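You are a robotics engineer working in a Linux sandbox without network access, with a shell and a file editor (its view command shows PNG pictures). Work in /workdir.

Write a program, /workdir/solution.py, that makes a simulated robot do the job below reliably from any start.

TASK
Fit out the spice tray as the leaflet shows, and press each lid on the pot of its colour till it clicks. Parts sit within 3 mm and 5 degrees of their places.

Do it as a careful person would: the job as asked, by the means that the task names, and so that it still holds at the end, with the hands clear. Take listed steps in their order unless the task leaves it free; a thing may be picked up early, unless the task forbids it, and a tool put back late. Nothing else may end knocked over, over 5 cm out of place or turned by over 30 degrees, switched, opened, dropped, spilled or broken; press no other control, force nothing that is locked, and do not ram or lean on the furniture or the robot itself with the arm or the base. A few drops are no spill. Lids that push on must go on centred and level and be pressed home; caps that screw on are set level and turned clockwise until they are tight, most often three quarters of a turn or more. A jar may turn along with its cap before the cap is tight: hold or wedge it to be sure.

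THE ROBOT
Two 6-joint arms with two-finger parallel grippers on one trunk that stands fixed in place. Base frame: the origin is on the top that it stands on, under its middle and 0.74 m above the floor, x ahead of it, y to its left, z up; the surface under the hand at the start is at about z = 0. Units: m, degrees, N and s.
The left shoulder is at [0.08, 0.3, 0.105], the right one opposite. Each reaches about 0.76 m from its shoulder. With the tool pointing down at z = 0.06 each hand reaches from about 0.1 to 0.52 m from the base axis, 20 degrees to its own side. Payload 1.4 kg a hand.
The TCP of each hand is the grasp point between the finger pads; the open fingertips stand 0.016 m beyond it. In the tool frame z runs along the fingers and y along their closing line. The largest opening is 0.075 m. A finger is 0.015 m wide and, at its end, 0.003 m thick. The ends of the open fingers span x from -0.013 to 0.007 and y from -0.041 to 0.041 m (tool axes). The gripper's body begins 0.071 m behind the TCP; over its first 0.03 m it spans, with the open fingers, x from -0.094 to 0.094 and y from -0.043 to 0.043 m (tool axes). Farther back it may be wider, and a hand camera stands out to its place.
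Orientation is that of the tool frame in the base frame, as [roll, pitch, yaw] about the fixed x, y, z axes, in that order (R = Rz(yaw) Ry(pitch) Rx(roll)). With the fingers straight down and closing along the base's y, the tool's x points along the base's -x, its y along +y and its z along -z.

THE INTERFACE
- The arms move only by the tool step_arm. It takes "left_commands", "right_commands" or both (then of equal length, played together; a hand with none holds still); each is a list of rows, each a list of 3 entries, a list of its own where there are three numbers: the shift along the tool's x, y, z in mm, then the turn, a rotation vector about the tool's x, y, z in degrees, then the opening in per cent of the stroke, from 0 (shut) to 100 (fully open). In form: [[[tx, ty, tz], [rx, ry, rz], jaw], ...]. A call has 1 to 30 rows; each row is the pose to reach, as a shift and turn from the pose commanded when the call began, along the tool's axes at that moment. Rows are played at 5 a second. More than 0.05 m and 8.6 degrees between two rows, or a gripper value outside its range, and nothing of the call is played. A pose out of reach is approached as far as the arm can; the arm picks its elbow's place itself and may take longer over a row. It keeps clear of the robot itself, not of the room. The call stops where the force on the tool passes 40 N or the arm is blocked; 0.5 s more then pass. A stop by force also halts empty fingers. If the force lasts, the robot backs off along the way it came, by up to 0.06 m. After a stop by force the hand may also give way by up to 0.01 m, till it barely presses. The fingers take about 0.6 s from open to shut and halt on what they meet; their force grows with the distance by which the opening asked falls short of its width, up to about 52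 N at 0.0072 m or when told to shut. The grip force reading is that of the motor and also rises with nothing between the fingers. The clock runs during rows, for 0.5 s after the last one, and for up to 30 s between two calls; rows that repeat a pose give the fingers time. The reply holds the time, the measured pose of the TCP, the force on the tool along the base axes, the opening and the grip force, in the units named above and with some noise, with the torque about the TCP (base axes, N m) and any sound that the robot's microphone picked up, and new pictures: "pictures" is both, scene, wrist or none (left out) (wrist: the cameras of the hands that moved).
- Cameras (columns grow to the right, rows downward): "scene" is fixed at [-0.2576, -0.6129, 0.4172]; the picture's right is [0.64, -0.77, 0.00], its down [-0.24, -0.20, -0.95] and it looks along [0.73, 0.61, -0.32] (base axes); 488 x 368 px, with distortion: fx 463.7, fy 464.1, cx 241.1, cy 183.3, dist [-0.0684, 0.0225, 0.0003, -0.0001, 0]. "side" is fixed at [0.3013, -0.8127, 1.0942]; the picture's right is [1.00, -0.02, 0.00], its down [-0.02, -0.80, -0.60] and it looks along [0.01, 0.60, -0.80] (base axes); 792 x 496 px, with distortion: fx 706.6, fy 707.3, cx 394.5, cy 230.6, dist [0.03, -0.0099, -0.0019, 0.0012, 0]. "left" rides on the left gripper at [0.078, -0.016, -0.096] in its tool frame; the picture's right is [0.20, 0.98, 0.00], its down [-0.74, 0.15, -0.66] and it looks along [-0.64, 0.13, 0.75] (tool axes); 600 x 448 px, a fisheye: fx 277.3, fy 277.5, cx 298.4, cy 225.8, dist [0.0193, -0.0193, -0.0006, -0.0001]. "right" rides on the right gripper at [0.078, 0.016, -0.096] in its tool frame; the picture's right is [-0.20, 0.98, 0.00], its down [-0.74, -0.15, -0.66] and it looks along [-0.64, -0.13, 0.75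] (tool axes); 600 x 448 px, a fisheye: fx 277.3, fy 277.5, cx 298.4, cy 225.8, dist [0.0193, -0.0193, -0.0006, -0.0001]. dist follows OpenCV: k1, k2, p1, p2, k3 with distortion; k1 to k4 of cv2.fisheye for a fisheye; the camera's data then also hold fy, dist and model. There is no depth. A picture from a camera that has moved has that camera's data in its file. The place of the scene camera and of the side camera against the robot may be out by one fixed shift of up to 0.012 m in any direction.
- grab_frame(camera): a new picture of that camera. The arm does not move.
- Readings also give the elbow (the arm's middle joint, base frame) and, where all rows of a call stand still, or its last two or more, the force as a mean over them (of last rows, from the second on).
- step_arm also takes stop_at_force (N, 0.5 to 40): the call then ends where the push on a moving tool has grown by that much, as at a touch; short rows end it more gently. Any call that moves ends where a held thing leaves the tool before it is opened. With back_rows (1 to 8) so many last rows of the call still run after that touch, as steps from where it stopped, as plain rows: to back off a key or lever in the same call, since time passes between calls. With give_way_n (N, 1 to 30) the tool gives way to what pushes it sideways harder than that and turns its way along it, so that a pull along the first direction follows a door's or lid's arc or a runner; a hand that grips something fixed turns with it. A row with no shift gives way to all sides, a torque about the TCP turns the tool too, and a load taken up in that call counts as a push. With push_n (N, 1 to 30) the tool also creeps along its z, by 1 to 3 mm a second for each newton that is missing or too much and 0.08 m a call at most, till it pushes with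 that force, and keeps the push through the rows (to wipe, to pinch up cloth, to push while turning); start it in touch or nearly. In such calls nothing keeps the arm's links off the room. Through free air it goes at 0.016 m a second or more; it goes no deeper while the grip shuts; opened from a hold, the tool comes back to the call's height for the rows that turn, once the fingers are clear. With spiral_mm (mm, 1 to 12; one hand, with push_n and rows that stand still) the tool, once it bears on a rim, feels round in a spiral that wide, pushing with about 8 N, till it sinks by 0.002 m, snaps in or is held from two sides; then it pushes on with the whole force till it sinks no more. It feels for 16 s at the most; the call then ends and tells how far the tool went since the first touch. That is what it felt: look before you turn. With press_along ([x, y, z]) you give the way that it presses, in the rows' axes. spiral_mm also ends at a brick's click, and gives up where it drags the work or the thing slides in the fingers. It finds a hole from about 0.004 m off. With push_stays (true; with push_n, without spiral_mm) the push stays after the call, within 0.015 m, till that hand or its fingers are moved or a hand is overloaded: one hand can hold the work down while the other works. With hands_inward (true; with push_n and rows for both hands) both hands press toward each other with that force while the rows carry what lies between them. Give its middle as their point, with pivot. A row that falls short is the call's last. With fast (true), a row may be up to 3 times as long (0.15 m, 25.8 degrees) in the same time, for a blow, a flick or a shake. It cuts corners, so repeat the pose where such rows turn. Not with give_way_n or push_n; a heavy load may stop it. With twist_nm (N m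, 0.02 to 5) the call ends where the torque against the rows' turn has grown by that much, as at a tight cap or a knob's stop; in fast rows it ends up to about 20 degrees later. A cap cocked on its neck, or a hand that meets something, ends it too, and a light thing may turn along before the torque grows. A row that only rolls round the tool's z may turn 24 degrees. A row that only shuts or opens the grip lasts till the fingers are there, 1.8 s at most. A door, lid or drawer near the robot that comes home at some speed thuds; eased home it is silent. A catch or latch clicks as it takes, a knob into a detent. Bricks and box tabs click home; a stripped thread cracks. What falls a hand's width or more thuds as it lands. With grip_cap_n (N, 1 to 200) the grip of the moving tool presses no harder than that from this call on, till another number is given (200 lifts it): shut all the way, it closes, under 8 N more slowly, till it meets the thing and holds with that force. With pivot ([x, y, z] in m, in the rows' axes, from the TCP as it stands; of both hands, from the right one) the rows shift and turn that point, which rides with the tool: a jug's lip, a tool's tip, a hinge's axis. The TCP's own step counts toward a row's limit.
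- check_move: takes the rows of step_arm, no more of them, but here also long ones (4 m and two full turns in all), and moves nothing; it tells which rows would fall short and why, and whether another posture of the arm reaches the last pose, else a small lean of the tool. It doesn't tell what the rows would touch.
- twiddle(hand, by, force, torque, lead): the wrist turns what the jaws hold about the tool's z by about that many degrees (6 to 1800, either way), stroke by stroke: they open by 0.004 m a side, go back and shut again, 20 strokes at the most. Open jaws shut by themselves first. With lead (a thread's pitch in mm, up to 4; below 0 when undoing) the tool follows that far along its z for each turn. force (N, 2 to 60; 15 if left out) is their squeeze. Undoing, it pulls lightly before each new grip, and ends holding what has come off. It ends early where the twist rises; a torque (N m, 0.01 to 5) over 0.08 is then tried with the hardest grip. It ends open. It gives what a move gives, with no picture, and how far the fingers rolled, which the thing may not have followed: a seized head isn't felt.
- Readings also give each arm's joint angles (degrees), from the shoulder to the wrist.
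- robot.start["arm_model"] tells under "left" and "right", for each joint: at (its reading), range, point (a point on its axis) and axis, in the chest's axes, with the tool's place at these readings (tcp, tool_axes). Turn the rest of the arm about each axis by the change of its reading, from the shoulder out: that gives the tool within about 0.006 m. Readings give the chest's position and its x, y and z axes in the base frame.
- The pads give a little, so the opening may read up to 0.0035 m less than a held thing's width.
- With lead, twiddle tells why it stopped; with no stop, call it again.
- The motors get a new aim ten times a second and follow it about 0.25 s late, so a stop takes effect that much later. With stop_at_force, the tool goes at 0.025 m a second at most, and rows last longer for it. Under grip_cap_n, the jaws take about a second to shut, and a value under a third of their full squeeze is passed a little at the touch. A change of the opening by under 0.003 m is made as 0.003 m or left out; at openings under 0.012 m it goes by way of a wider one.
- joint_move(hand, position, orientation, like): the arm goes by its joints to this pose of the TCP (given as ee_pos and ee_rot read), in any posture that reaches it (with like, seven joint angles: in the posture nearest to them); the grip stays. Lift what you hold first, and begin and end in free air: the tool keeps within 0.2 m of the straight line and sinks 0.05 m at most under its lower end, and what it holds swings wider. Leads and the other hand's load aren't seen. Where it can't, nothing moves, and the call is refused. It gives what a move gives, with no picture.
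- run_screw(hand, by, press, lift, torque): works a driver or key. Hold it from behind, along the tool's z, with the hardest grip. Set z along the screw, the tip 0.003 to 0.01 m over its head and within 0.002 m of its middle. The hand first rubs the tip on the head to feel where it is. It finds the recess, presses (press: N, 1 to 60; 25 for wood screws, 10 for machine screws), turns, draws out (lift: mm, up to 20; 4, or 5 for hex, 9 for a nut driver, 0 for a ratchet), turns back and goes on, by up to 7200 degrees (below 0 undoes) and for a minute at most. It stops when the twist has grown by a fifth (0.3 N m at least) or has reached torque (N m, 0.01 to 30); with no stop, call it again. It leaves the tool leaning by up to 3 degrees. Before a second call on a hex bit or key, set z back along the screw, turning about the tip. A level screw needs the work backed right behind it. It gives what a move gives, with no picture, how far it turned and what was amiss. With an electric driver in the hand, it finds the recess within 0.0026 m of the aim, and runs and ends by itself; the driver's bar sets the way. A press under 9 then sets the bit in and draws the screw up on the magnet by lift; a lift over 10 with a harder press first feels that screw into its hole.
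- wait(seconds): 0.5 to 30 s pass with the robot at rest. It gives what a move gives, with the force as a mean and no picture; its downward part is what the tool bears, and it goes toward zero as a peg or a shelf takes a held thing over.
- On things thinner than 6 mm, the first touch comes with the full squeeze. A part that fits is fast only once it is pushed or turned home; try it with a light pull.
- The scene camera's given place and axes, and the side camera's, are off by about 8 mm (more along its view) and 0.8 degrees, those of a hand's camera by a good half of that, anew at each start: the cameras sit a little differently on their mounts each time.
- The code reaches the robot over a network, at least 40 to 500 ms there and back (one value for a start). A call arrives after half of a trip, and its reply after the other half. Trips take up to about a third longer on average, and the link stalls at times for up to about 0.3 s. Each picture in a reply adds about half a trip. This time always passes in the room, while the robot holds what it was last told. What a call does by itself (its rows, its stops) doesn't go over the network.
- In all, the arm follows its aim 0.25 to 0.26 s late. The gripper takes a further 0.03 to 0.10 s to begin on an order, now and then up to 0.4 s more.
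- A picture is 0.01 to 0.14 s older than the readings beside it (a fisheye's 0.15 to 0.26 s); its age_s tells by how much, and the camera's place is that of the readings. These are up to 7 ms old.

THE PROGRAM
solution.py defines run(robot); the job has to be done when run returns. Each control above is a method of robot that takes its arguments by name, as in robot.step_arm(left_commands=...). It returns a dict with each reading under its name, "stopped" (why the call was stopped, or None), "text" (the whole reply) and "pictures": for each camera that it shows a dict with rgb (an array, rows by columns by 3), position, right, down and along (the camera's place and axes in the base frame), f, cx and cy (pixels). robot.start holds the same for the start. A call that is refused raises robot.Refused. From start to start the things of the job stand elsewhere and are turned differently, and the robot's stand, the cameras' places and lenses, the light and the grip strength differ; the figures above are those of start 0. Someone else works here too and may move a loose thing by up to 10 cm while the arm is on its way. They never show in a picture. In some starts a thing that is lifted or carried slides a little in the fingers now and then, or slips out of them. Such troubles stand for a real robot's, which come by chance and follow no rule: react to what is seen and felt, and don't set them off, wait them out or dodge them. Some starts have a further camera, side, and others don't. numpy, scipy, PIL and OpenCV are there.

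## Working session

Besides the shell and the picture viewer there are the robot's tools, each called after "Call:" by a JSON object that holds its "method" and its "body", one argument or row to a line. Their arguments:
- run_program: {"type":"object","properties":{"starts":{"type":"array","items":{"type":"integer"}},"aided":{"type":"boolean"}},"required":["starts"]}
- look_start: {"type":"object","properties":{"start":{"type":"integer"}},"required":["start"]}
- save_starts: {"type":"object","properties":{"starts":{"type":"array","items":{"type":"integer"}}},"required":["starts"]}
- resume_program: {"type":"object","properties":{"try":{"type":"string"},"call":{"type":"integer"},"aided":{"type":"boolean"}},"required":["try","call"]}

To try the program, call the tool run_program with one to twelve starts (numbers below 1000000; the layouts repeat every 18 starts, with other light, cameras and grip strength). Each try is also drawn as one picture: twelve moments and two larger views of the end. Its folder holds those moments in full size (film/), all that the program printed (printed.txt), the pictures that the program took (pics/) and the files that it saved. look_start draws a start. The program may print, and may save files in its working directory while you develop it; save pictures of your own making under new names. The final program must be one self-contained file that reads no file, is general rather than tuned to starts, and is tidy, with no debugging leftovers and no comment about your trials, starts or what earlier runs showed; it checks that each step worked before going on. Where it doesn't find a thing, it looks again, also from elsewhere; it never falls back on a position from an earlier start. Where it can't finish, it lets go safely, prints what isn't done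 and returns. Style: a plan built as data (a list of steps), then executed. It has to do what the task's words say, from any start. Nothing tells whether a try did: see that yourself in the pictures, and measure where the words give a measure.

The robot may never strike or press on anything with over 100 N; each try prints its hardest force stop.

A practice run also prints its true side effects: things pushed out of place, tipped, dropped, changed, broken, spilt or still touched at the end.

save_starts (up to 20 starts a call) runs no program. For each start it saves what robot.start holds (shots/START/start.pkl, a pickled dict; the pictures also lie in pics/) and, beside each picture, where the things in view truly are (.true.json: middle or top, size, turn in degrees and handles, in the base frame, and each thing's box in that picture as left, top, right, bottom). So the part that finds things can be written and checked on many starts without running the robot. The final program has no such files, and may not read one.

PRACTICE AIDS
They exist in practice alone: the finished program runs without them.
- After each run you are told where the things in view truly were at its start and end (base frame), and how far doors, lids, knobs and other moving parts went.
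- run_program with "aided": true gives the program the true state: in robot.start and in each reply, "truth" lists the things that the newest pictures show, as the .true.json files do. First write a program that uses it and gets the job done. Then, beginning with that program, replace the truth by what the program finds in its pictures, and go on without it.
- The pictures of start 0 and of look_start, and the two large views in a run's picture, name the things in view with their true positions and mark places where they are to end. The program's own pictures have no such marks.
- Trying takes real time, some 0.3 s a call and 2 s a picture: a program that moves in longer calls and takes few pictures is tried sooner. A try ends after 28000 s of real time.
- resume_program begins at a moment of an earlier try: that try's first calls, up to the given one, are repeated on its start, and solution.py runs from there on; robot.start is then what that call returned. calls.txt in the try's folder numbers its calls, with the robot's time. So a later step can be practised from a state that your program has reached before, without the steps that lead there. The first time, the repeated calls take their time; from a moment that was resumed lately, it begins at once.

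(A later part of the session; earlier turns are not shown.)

Call:
{"method": "run_program", "body": {
  "starts": [36,38,40,41]
}}

```text
start 36: the program ran to its end; ended at 807 s after 226 calls; force stops 0; side effects: none; picture: runs/025_start36/film.png
truly, at the start (base frame, m): spice tray middle [0.348, -0.04, 0.018], turned -90.0 degrees; long divider middle [0.446, 0.205, 0.032], turned -90.0 degrees; short divider middle [0.403, 0.205, 0.032], turned -90.0 degrees; short divider middle [0.489, 0.205, 0.032], turned -90.0 degrees; red spice pot middle [0.332, -0.187, 0.039], turned 176.0 degrees; yellow spice pot middle [0.489, -0.358, 0.039], turned 177.0 degrees; green spice pot middle [0.235, -0.241, 0.021], turned 114.0 degrees; blue spice pot middle [0.347, -0.399, 0.039], turned 8.0 degrees; orange spice pot middle [0.3, -0.338, 0.039], turned 162.0 degrees; black spice pot middle [0.373, -0.248, 0.039], turned -83.0 degrees; red pot lid middle [0.348, 0.091, 0.03], turned 81.0 degrees; yellow pot lid middle [0.231, 0.095, 0.03], turned 169.0 degrees; green pot lid middle [0.465, 0.056, 0.012], turned -142.0 degrees; blue pot lid middle [0.369, 0.311, 0.03], turned -132.0 degrees; orange pot lid middle [0.27, 0.297, 0.03], turned -104.0 degrees; black pot lid middle [0.236, 0.217, 0.03], turned 63.0 degrees
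truly, at the end (base frame, m): spice tray middle [0.361, -0.049, 0.018], turned -101.0 degrees; long divider middle [0.361, -0.048, 0.022], turned -101.0 degrees; short divider middle [0.344, -0.021, 0.01], turned -101.0 degrees; short divider middle [0.356, -0.076, 0.026], turned -11.0 degrees; red spice pot middle [0.332, -0.187, 0.039], turned 176.0 degrees; yellow spice pot middle [0.489, -0.358, 0.039], turned 177.0 degrees; green spice pot middle [0.235, -0.241, 0.021], turned 114.0 degrees; blue spice pot middle [0.347, -0.399, 0.039], turned 8.0 degrees; orange spice pot middle [0.3, -0.338, 0.039], turned 162.0 degrees; black spice pot middle [0.373, -0.248, 0.039], turned -83.0 degrees; red pot lid middle [0.348, 0.091, 0.03], turned 81.0 degrees; yellow pot lid middle [0.231, 0.095, 0.03], turned 169.0 degrees; green pot lid middle [0.465, 0.056, 0.012], turned -142.0 degrees; blue pot lid middle [0.369, 0.311, 0.03], turned -132.0 degrees; orange pot lid middle [0.27, 0.297, 0.03], turned -104.0 degrees; black pot lid middle [0.236, 0.217, 0.03], turned 63.0 degrees
setback: the long divider is not fully down
setback: the long divider is not where it was
setback: the long divider is not where it was
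setback: the short divider is not fully down
setback: the short divider is not in sight
setback: the short divider is not in sight
setback: the short divider is not in sight
setback: the short divider is not in sight
setback: the short divider is not in sight
not done: short divider, short divider, green pot, yellow pot, red pot, black pot, orange pot, blue pot, green lid, yellow lid, red lid, black lid, orange lid, blue lid

start 38: the program ran to its end; ended at 974 s after 244 calls; force stops 0; side effects: none; picture: runs/025_start38/film.png
truly, at the start (base frame, m): spice tray middle [0.332, -0.039, 0.018], turned -95.0 degrees; long divider middle [0.446, 0.205, 0.032], turned -90.0 degrees; short divider middle [0.403, 0.205, 0.032], turned -90.0 degrees; short divider middle [0.489, 0.205, 0.032], turned -90.0 degrees; red spice pot middle [0.288, -0.29, 0.039], turned 123.0 degrees; yellow spice pot middle [0.393, -0.463, 0.022], turned -175.0 degrees; green spice pot middle [0.468, -0.131, 0.021], turned -150.0 degrees; blue spice pot middle [0.288, -0.364, 0.039], turned 38.0 degrees; orange spice pot middle [0.389, -0.242, 0.039], turned -136.0 degrees; black spice pot middle [0.462, -0.291, 0.039], turned -81.0 degrees; red pot lid middle [0.405, 0.096, 0.03], turned -91.0 degrees; yellow pot lid middle [0.302, 0.11, 0.03], turned 17.0 degrees; green pot lid middle [0.289, 0.182, 0.03], turned 89.0 degrees; blue pot lid middle [0.338, 0.281, 0.03], turned -90.0 degrees; orange pot lid middle [0.251, 0.337, 0.021], turned -36.0 degrees; black pot lid middle [0.231, 0.225, 0.03], turned -90.0 degrees
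truly, at the end (base frame, m): spice tray middle [0.33, -0.036, 0.018], turned -94.0 degrees; long divider middle [0.329, -0.036, 0.022], turned -94.0 degrees; short divider middle [0.352, -0.011, 0.024], turned -93.0 degrees; short divider middle [0.335, -0.011, 0.036], turned -94.0 degrees; red spice pot middle [0.288, -0.29, 0.039], turned 123.0 degrees; yellow spice pot middle [0.393, -0.463, 0.022], turned -175.0 degrees; green spice pot middle [0.468, -0.131, 0.021], turned -150.0 degrees; blue spice pot middle [0.288, -0.364, 0.039], turned 38.0 degrees; orange spice pot middle [0.389, -0.242, 0.039], turned -136.0 degrees; black spice pot middle [0.462, -0.291, 0.039], turned -81.0 degrees; red pot lid middle [0.405, 0.096, 0.03], turned -91.0 degrees; yellow pot lid middle [0.302, 0.11, 0.03], turned 17.0 degrees; green pot lid middle [0.289, 0.182, 0.03], turned 89.0 degrees; blue pot lid middle [0.338, 0.281, 0.03], turned -90.0 degrees; orange pot lid middle [0.251, 0.337, 0.021], turned -36.0 degrees; black pot lid middle [0.231, 0.225, 0.03], turned -90.0 degrees
setback: the long divider is not fully down
setback: the long divider is not fully down
setback: the short divider is not in sight
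setback: the short divider is not in sight
setback: the short divider is not in sight
setback: the short divider is not in sight
setback: the short divider is not in sight
setback: the short divider is not in sight
not done: short divider, short divider, green pot, yellow pot, red pot, black pot, orange pot, blue pot, green lid, yellow lid, red lid, black lid, orange lid, blue lid

start 40: the program ran to its end; ended at 422 s after 105 calls; force stops 0; side effects: spice long is still touched; picture: runs/025_start40/film.png
truly, at the start (base frame, m): spice tray middle [0.343, -0.035, 0.018], turned -94.0 degrees; long divider middle [0.444, 0.21, 0.032], turned -88.0 degrees; short divider middle [0.401, 0.208, 0.032], turned -88.0 degrees; short divider middle [0.487, 0.212, 0.032], turned -88.0 degrees; red spice pot middle [0.235, -0.275, 0.021], turned -2.0 degrees; yellow spice pot middle [0.494, -0.403, 0.029], turned -156.0 degrees; green spice pot middle [0.36, -0.216, 0.039], turned -64.0 degrees; blue spice pot middle [0.404, -0.37, 0.039], turned -29.0 degrees; orange spice pot middle [0.454, -0.212, 0.039], turned 37.0 degrees; black spice pot middle [0.217, -0.173, 0.022], turned 88.0 degrees; red pot lid middle [0.356, 0.128, 0.03], turned 47.0 degrees; yellow pot lid middle [0.272, 0.109, 0.03], turned -124.0 degrees; green pot lid middle [0.336, 0.206, 0.03], turned -88.0 degrees; blue pot lid middle [0.333, 0.281, 0.03], turned -88.0 degrees; orange pot lid middle [0.428, 0.341, 0.021], turned -104.0 degrees; black pot lid middle [0.26, 0.202, 0.03], turned -88.0 degrees
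truly, at the end (base frame, m): spice tray middle [0.247, -0.077, 0.018], turned -126.0 degrees; long divider middle [0.263, 0.398, 0.189], turned 25.0 degrees; short divider middle [0.401, 0.208, 0.032], turned -88.0 degrees; short divider middle [0.487, 0.212, 0.032], turned -88.0 degrees; red spice pot middle [0.235, -0.275, 0.021], turned -2.0 degrees; yellow spice pot middle [0.494, -0.403, 0.028], turned -155.0 degrees; green spice pot middle [0.36, -0.217, 0.039], turned -64.0 degrees; blue spice pot middle [0.404, -0.37, 0.039], turned -29.0 degrees; orange spice pot middle [0.454, -0.212, 0.039], turned 38.0 degrees; black spice pot middle [0.201, -0.192, 0.022], turned 107.0 degrees; red pot lid middle [0.355, 0.128, 0.03], turned 47.0 degrees; yellow pot lid middle [0.272, 0.109, 0.03], turned -124.0 degrees; green pot lid middle [0.336, 0.206, 0.03], turned -88.0 degrees; blue pot lid middle [0.333, 0.281, 0.03], turned -88.0 degrees; orange pot lid middle [0.428, 0.341, 0.021], turned -104.0 degrees; black pot lid middle [0.26, 0.202, 0.03], turned -88.0 degrees
setback: the far end of the long divider does not find its groove
setback: the far end of the long divider does not find its groove
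setback: the far end of the long divider does not find its groove
setback: the far end of the long divider does not find its groove
setback: the far end of the long divider does not find its groove
setback: the far end of the long divider does not find its groove
not done: long divider, short divider, short divider, green pot, yellow pot, red pot, black pot, orange pot, blue pot, green lid, yellow lid, red lid, black lid, orange lid, blue lid

start 41: the program ran to its end; ended at 842 s after 370 calls; force stops 0; side effects: none; picture: runs/025_start41/film.png
truly, at the start (base frame, m): spice tray middle [0.315, 0.066, 0.018], turned -98.0 degrees; long divider middle [0.446, 0.305, 0.032], turned -90.0 degrees; short divider middle [0.403, 0.305, 0.032], turned -90.0 degrees; short divider middle [0.489, 0.305, 0.032], turned -90.0 degrees; red spice pot middle [0.336, -0.185, 0.039], turned 151.0 degrees; yellow spice pot middle [0.459, -0.137, 0.021], turned 74.0 degrees; green spice pot middle [0.3, -0.108, 0.039], turned 75.0 degrees; blue spice pot middle [0.319, -0.354, 0.022], turned 176.0 degrees; orange spice pot middle [0.424, -0.216, 0.039], turned 15.0 degrees; black spice pot middle [0.205, -0.144, 0.028], turned 91.0 degrees; red pot lid middle [0.467, 0.169, 0.019], turned 150.0 degrees; yellow pot lid middle [0.272, 0.216, 0.03], turned 88.0 degrees; green pot lid middle [0.338, 0.305, 0.03], turned -90.0 degrees; blue pot lid middle [0.362, 0.411, 0.03], turned 89.0 degrees; orange pot lid middle [0.272, 0.42, 0.03], turned 11.0 degrees; black pot lid middle [0.262, 0.305, 0.03], turned -90.0 degrees
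truly, at the end (base frame, m): spice tray middle [0.316, 0.068, 0.018], turned -98.0 degrees; long divider middle [0.316, 0.068, 0.022], turned 82.0 degrees; short divider middle [0.312, 0.04, 0.022], turned 172.0 degrees; short divider middle [0.32, 0.095, 0.022], turned 172.0 degrees; red spice pot middle [0.352, 0.12, 0.029], turned -156.0 degrees; yellow spice pot middle [0.343, 0.065, 0.029], turned 103.0 degrees; green spice pot middle [0.336, 0.01, 0.029], turned 80.0 degrees; blue spice pot middle [0.296, 0.125, 0.029], turned 60.0 degrees; orange spice pot middle [0.29, 0.072, 0.029], turned 36.0 degrees; black spice pot middle [0.282, 0.016, 0.029], turned 156.0 degrees; red pot lid middle [0.352, 0.12, 0.056], turned 179.0 degrees; yellow pot lid middle [0.343, 0.065, 0.056], turned 68.0 degrees; green pot lid middle [0.336, 0.01, 0.056], turned 159.0 degrees; blue pot lid middle [0.362, 0.411, 0.03], turned 89.0 degrees; orange pot lid middle [0.272, 0.42, 0.03], turned 11.0 degrees; black pot lid middle [0.262, 0.305, 0.03], turned -90.0 degrees
setback: the long divider is not where it was
setback: the long divider is not where it was
setback: the short divider is not where it was
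setback: the red pot is not held as it has to be
setback: the green pot is not seen in its cell
setback: the black lid is not where it was
setback: the black lid is not where it was
setback: the black lid is not where it was
setback: the black lid is not where it was
setback: the black lid is not where it was
setback: the black lid is not where it was
not done: black lid, orange lid, blue lid
```

```bash
cd /workdir; ls runs/025_start36 | tr '\n' ' '; echo; head -c 600 runs/025_start36/printed.txt; echo; grep -vE "^\S+ \S+ (tray|measure)" runs/025_start36/dev.txt | cut -c1-150 | head -120
```

```text
calls.txt ck_s0_16.pk ck_s1_88.pk dev.txt film film.png fits.pk log.pk pics printed.txt solution.py 
setback: the long divider is not fully down
setback: the long divider is not where it was
setback: the long divider is not where it was
setback: the short divider is not fully down
setback: the short divider is not in sight
setback: the short divider is not in sight
setback: the short divider is not in sight
setback: the short divider is not in sight
setback: the short divider is not in sight
not done: short divider, short divider, green pot, yellow pot, red pot, black pot, orange pot, blue pot, green lid, yellow lid, red lid, black lid, orange lid, blue lid

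[16 t48] stock green pot [ 243. -246.   19.] tilt 0 [0.44]
[16 t48] stock yellow pot [ 495. -364.   38.] tilt 1 [0.54]
[16 t48] stock red pot [ 342. -188.   40.] tilt 1 [0.44]
[16 t48] stock orange pot [ 308. -344.   37.] tilt 1 [0.6]
[16 t48] stock blue pot [ 355. -405.   37.] tilt 1 [0.68]
[16 t48] stock green lid [476.  54.  13.] tilt 1 [0.59]
[16 t48] stock yellow lid [242.  94.  30.] tilt 1 [0.71]
[16 t48] stock red lid [359.  89.  31.] tilt 1 [0.6]
[16 t48] stock orange lid [279. 299.  30.] tilt 0 [0.48]
[16 t48] stock blue lid [382. 314.  28.] tilt 0 [0.59]
[16 t48] stock long divider [456. 205.  34.] tilt 0 [0.61]
[16 t48] stock short divider [412. 205.  35.] tilt 1 [0.65]
[16 t48] stock short divider [497. 200.  35.] tilt 1 [0.53]
[16 t48] stock black pot [ 382. -253.   35.] tilt 0 [0.57]
[16 t48] stock black lid [247. 219.  27.] tilt 0 [0.6]
[16 t48] checkpoint s0
[16 t48] plan long divider ('left', np.float64(1.4))
[17 t70] confirm long divider l moved [-0.6  1.7 -1.5  0.8  0.5  0.7] z 18.1 tilt 0.7 [0.95 0.5 ]
[18 t72] confirm long divider l moved [ 0.1 -1.5 -1.2  0.4 -0.2 -0.3] z 16.9 tilt 0.9 [0.93 0.55]
[20 t74] grasp miss [-0.37  0.   -0.58  0.    0.25  0.  ] width 0.0032 52.5
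[21 t76] load long divider l moved [-0.6 -0.   1.3  0.  -0.2 -0. ] z 43.2 tilt 1.6 [0.92 1.  ]
[21 t76] put 0.4306258791632692
[22 t79] load long divider l moved [ 0.5 -0.   0.4  0.   1.  -0. ] z 49.2 tilt 1.2 [0.99 1.  ]
[23 t81] load long divider l moved [-0.  -0.  -0.4  0.  -0.3 -0. ] z 42.8 tilt 6.6 [1. 1.]
[23 t81] CORNERS near [-7.95  2.12 16.8 ] far [-8.74  2.26 -3.65]
[24 t84] load long divider l moved [ 0.  -0.   0.1 -0.   0.1  0. ] z 42.6 tilt 8.2 [0.98 1.  ]
[24 t84] CORNERS near [-7.56  0.7  19.21] far [-8.57  2.18 -5.62]
[25 t89] load long divider l moved [-0.  -0.   0.4 -0.   0.1 -0. ] z 39.8 tilt 9.1 [1. 1.]
[25 t89] CORNERS near [ 0.9  -2.15 17.63] far [  0.27  -0.28 -10.2 ]
[26 t91] load long divider l moved [-0.1  0.  -0.2 -0.  -0.5  0. ] z 32.3 tilt 4.2 [1. 1.]
[26 t91] CORNERS near [ 0.11 -1.13  2.64] far [  0.42  -0.36 -10.68]
[27 t94] load long divider l moved [ 0.  -0.   0.3 -0.   0.3 -0. ] z 33.6 tilt 1.6 [1. 1.]
[27 t94] CORNERS near [ 0.17 -1.25  0.37] far [ 0.23 -0.37 -4.9 ]
[29 t101] load long divider l moved [1.  0.1 0.1 0.  1.7 0. ] z 27.8 tilt 2.6 [0.91 1.  ]
[29 t101] CORNERS near [-0.95 -0.59 -4.23] far [ -0.53   0.85 -12.82]
[31 t108] press 7 [ 0.6 -0.6  8. ] False [ 8.18 -3.41 -0.06 -1.11  3.77 -2.47]
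[32 t109] DEPTH -1.6564137264119356
[33 t111] press 0 [ 0.3 -1.5  2.2] False [ 4.85 -1.81 -1.94 -0.16  1.48 -1.17]
[35 t114] seated long divider l moved [-0.  0.  0. -0. -0. -0.] z 12.2 tilt 0.6 [0.98]
[35 t114] SEATED 5.0277694530181725 0.9826087
[35 t114] SETBACK the long divider is not fully down
[40 t129] find long divider [ 383. -239.   19.] tilt 90 [0.02]
[50 t159] stock green pot [ 242. -246.   19.] tilt 0 [0.43]
[50 t159] stock yellow pot [ 495. -363.   39.] tilt 2 [0.52]
[50 t159] stock red pot [ 343. -188.   41.] tilt 0 [0.45]
[50 t159] stock orange pot [ 308. -343.   38.] tilt 1 [0.61]
[50 t159] stock blue pot [ 355. -404.   38.] tilt 0 [0.65]
[50 t159] stock green lid [475.  55.  12.] tilt 0 [0.46]
[50 t159] stock yellow lid [242.  94.  25.] tilt 1 [0.75]
[50 t159] stock red lid [358.  88.  31.] tilt 1 [0.63]
[50 t159] stock orange lid [282. 299.  28.] tilt 1 [0.63]
[50 t159] stock blue lid [379. 314.  28.] tilt 0 [0.57]
[50 t159] stock long divider [412. 236.  32.] tilt 1 [0.34]
[50 t159] stock short divider [503. 205.  31.] tilt 0 [0.65]
[50 t159] stock short divider [511. 207.  21.] tilt 90 [0.04]
[50 t159] stock black pot [ 383. -253.   34.] tilt 0 [0.54]
[50 t159] stock black lid [248. 218.  26.] tilt 1 [0.55]
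[54 t190] find long divider [412. 178.  33.] tilt 1 [0.35]
[54 t190] plan long divider ('left', np.float64(1.3))
[55 t194] confirm long divider l moved [ 0.9  0.7 -0.2 -0.   0.4 -0.1] z 19.0 tilt 0.5 [0.62 0.29]
[55 t194] SETBACK the long divider is not where it was
[59 t206] find long divider [412. 177.  34.] tilt 0 [0.37]
[59 t206] plan long divider ('left', np.float64(1.3))
[60 t209] confirm long divider l moved [0.6 2.3 0.  0.4 0.4 0.2] z 19.7 tilt 0.5 [0.65 0.29]
[60 t209] SETBACK the long divider is not where it was
[64 t222] find long divider [412. 177.  34.] tilt 0 [0.36]
[64 t222] plan long divider ('left', np.float64(1.3))
[65 t225] confirm long divider l moved [ 0.7  2.4 -0.4  0.1  0.4  0.2] z 19.5 tilt 0.4 [0.72 0.32]
[66 t227] confirm long divider l moved [-0.1 -0.4  0.7 -0.6 -0.1 -0. ] z 20.2 tilt 0.4 [0.71 0.35]
[69 t230] grasp miss [-0.11  0.   -1.19  0.    0.02  0.  ] width 0.0032 51.8
[70 t232] load long divider l moved [-1.3 -0.   3.9 -0.  -0.4  0. ] z 47.9 tilt 1.1 [0.93 1.  ]
[70 t232] put 0.4148571185268731
[71 t235] load long divider l moved [ 0.5 -0.   0.6  0.   1.7 -0. ] z 50.0 tilt 1.4 [0.57 8.  ]
[72 t237] load long divider l moved [-0.1  0.   0.3 -0.   0.1  0. ] z 42.5 tilt 7.0 [0.97 1.  ]
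[72 t237] CORNERS near [-9.73  2.57 17.23] far [-10.56   3.3   -4.05]
[73 t240] load long divider l moved [ 0.   0.   0.  -0.  -0.1 -0. ] z 39.5 tilt 7.2 [0.79 1.  ]
[73 t240] CORNERS near [-2.79  0.76 14.31] far [-3.25  0.82 -7.01]
[74 t245] load long divider l moved [-0.1 -0.1 -0.6  0.1 -0.1 -0. ] z 40.0 tilt 7.4 [0.94 1.  ]
[74 t245] CORNERS near [10.42 -4.39 14.95] far [ 9.91 -4.64 -7.15]
[75 t247] load long divider l moved [ 0.1 -0.   0.2 -0.   0.3 -0. ] z 29.1 tilt 4.6 [0.94 1.  ]
[75 t247] CORNERS near [ 3.76 -3.8  -0.54] far [  4.39  -4.03 -14.71]
[76 t250] load long divider l moved [ 0.2  0.   1.1 -0.   0.2  0. ] z 24.2 tilt 1.1 [0.91 1.  ]
[76 t250] CORNERS near [  3.01  -3.87 -10.59] far [  3.25  -3.72 -13.85]
[78 t256] press 7 [-1.1 -0.3 11.4] False [-3.72 -6.1  -9.43 -1.51  1.61 -1.33]
[79 t257] DEPTH 11.963172651517997
[81 t262] press 11 [-0.2 -4.  17.4] False [ -5.37  -6.44 -10.03  -2.67   1.77  -2.12]
[82 t264] DEPTH 11.566405651156071
[84 t269] press 15 [-0.5 -4.7 17.6] False [  5.8  -11.77   2.22  -2.26   4.9   -6.19]
[85 t270] DEPTH -3.9410039184338066
[86 t273] press 0 [-0.6 -0.6  2. ] False [  0.17 -10.49  -1.75   1.65   0.89  -0.78]
[88 t276] seated long divider l moved [-0.  0.  0.  0.  0. -0.] z 9.1 tilt 0.4 [0.98]
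[88 t276] SEATED 1.7502301809379543 0.984
[88 t276] checkpoint s1
[88 t276] plan short divider ('left', np.float64(3.4))
[89 t279] confirm short divider l moved [-5.1  1.  -0.1 -0.1  0.2 -2.2] z 17.2 tilt 0.1 [0.95 0.48]
[90 t280] confirm short divider l moved [-0.2  0.2 -0.6  0.3  0.  -0.1] z 16.6 tilt 0.3 [0.97 0.58]
[93 t284] grasp miss [ 0.62  0.   -0.62  0.    0.24  0.  ] width 0.0032 51.9
[94 t285] load short divider l moved [-1.9 -0.   1.5 -0.  -0.6 -0. ] z 46.3 tilt 0.6 [0.96 1.  ]
[94 t285] put 0.8044964935379056
[95 t290] load short divider l moved [0.6 0.  0.6 0.  1.1 0. ] z 52.2 tilt 0.7 [0.69 1.  ]
[96 t292] load short divider l moved [ 0.1  0.   0.4 -0.  -0.2  0. ] z 40.7 tilt 10.7 [0.68 1.  ]
[96 t292] CORNERS near [-8.26 -1.56 14.78] far [-9.04 -1.29 -6.48]
[97 t295] load short divider l moved [ 0.3 -0.   0.4  0.  -1.2 -0. ] z 39.9 tilt 10.1 [0.65 1.  ]
[97 t295] CORNERS near [ 0.85  0.47 14.03] far [ 0.15  0.25 -6.33]
[98 t297] load short divider l moved [-0.4  0.  -0.4 -0.   0.7  0. ] z 31.7 tilt 7.1 [0.72 1.  ]
[98 t297] CORNERS near [-0.21  1.38  2.33] far [  0.43   0.44 -12.44]
[99 t300] load short divider l moved [-0.  -0.   0.2  0.   0.6 -0. ] z 25.6 tilt 2.3 [0.75 1.  ]
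[99 t300] CORNERS near [ 0.1   0.27 -9.  ] far [  0.63  -0.24 -14.26]
[101 t305] press 7 [-2.2  3.1  5.8] False [-1.28 -3.94 -2.33  3.58  2.47  3.28]
[102 t307] DEPTH 2.3756073577514707
[104 t312] press 11 [-1.8  3.3  9.2] False [-5.99 -6.93 -1.1   6.2   2.3   4.96]
[105 t314] DEPTH 2.162813202517674
[107 t320] press 15 [-2.8  5.2 11.8] False [-6.93 -5.78  0.44  8.09  2.63  7.12]
[108 t321] DEPTH 1.848583513493273
[109 t323] press 0 [-0.2  0.9  0.4] False [-4.14 -1.93 -2.51  1.22 -0.54  0.89]
[111 t326] seated short divider l moved [ 0.  0.  0.  0.  0. -0.] z 13.8 tilt 0.4 [1.]
[111 t326] SEATED 4.615274868043493 0.99726266
[111 t326] SETBACK the short divider is not fully down
[116 t340] find short divider [ 392. -256.   21.] tilt 90 [0.03]
[126 t370] stock green pot [ 242. -246.   19.] tilt 0 [0.44]
```

```bash
cd /workdir && ls && wc -l src/*.py dev/*.py
```

```text
build.py
dev
pics
runs
shots
solution.py
src
start0
tools.py
   169 src/a_geometry.py
   222 src/b_shapes.py
   196 src/c_vision.py
   170 src/d_search.py
   197 src/e_arm.py
    51 src/f_calibration.py
   188 src/g_planning.py
   179 src/h_bench.py
   324 src/i_skills.py
    50 src/j_plan.py
    73 dev/devtail.py
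    38 dev/dims.py
    78 dev/fingerba.py
    42 dev/kin.py
    71 dev/off.py
    29 dev/rig.py
  1746 dev/sol.py
    11 dev/t_board.py
    13 dev/t_board2.py
    16 dev/t_cal.py
    24 dev/t_col.py
    21 dev/t_col2.py
    13 dev/t_dim2.py
    22 dev/t_dim3.py
    23 dev/t_find.py
    21 dev/t_fric.py
    30 dev/t_lab.py
    15 dev/t_leaf.py
    14 dev/t_lid.py
    33 dev/t_lid2.py
    18 dev/t_lid3.py
    11 dev/t_map.py
    30 dev/t_plan.py
     8 dev/t_stair.py
    12 dev/t_stair2.py
    20 dev/t_stiff.py
     7 dev/t_tray0.py
    11 dev/t_zoom.py
    35 dev/vis.py
     1 dev/x_a.py
     1 dev/x_full.py
    16 dev/x_h.py
    17 dev/x_survey.py
  4266 total
```

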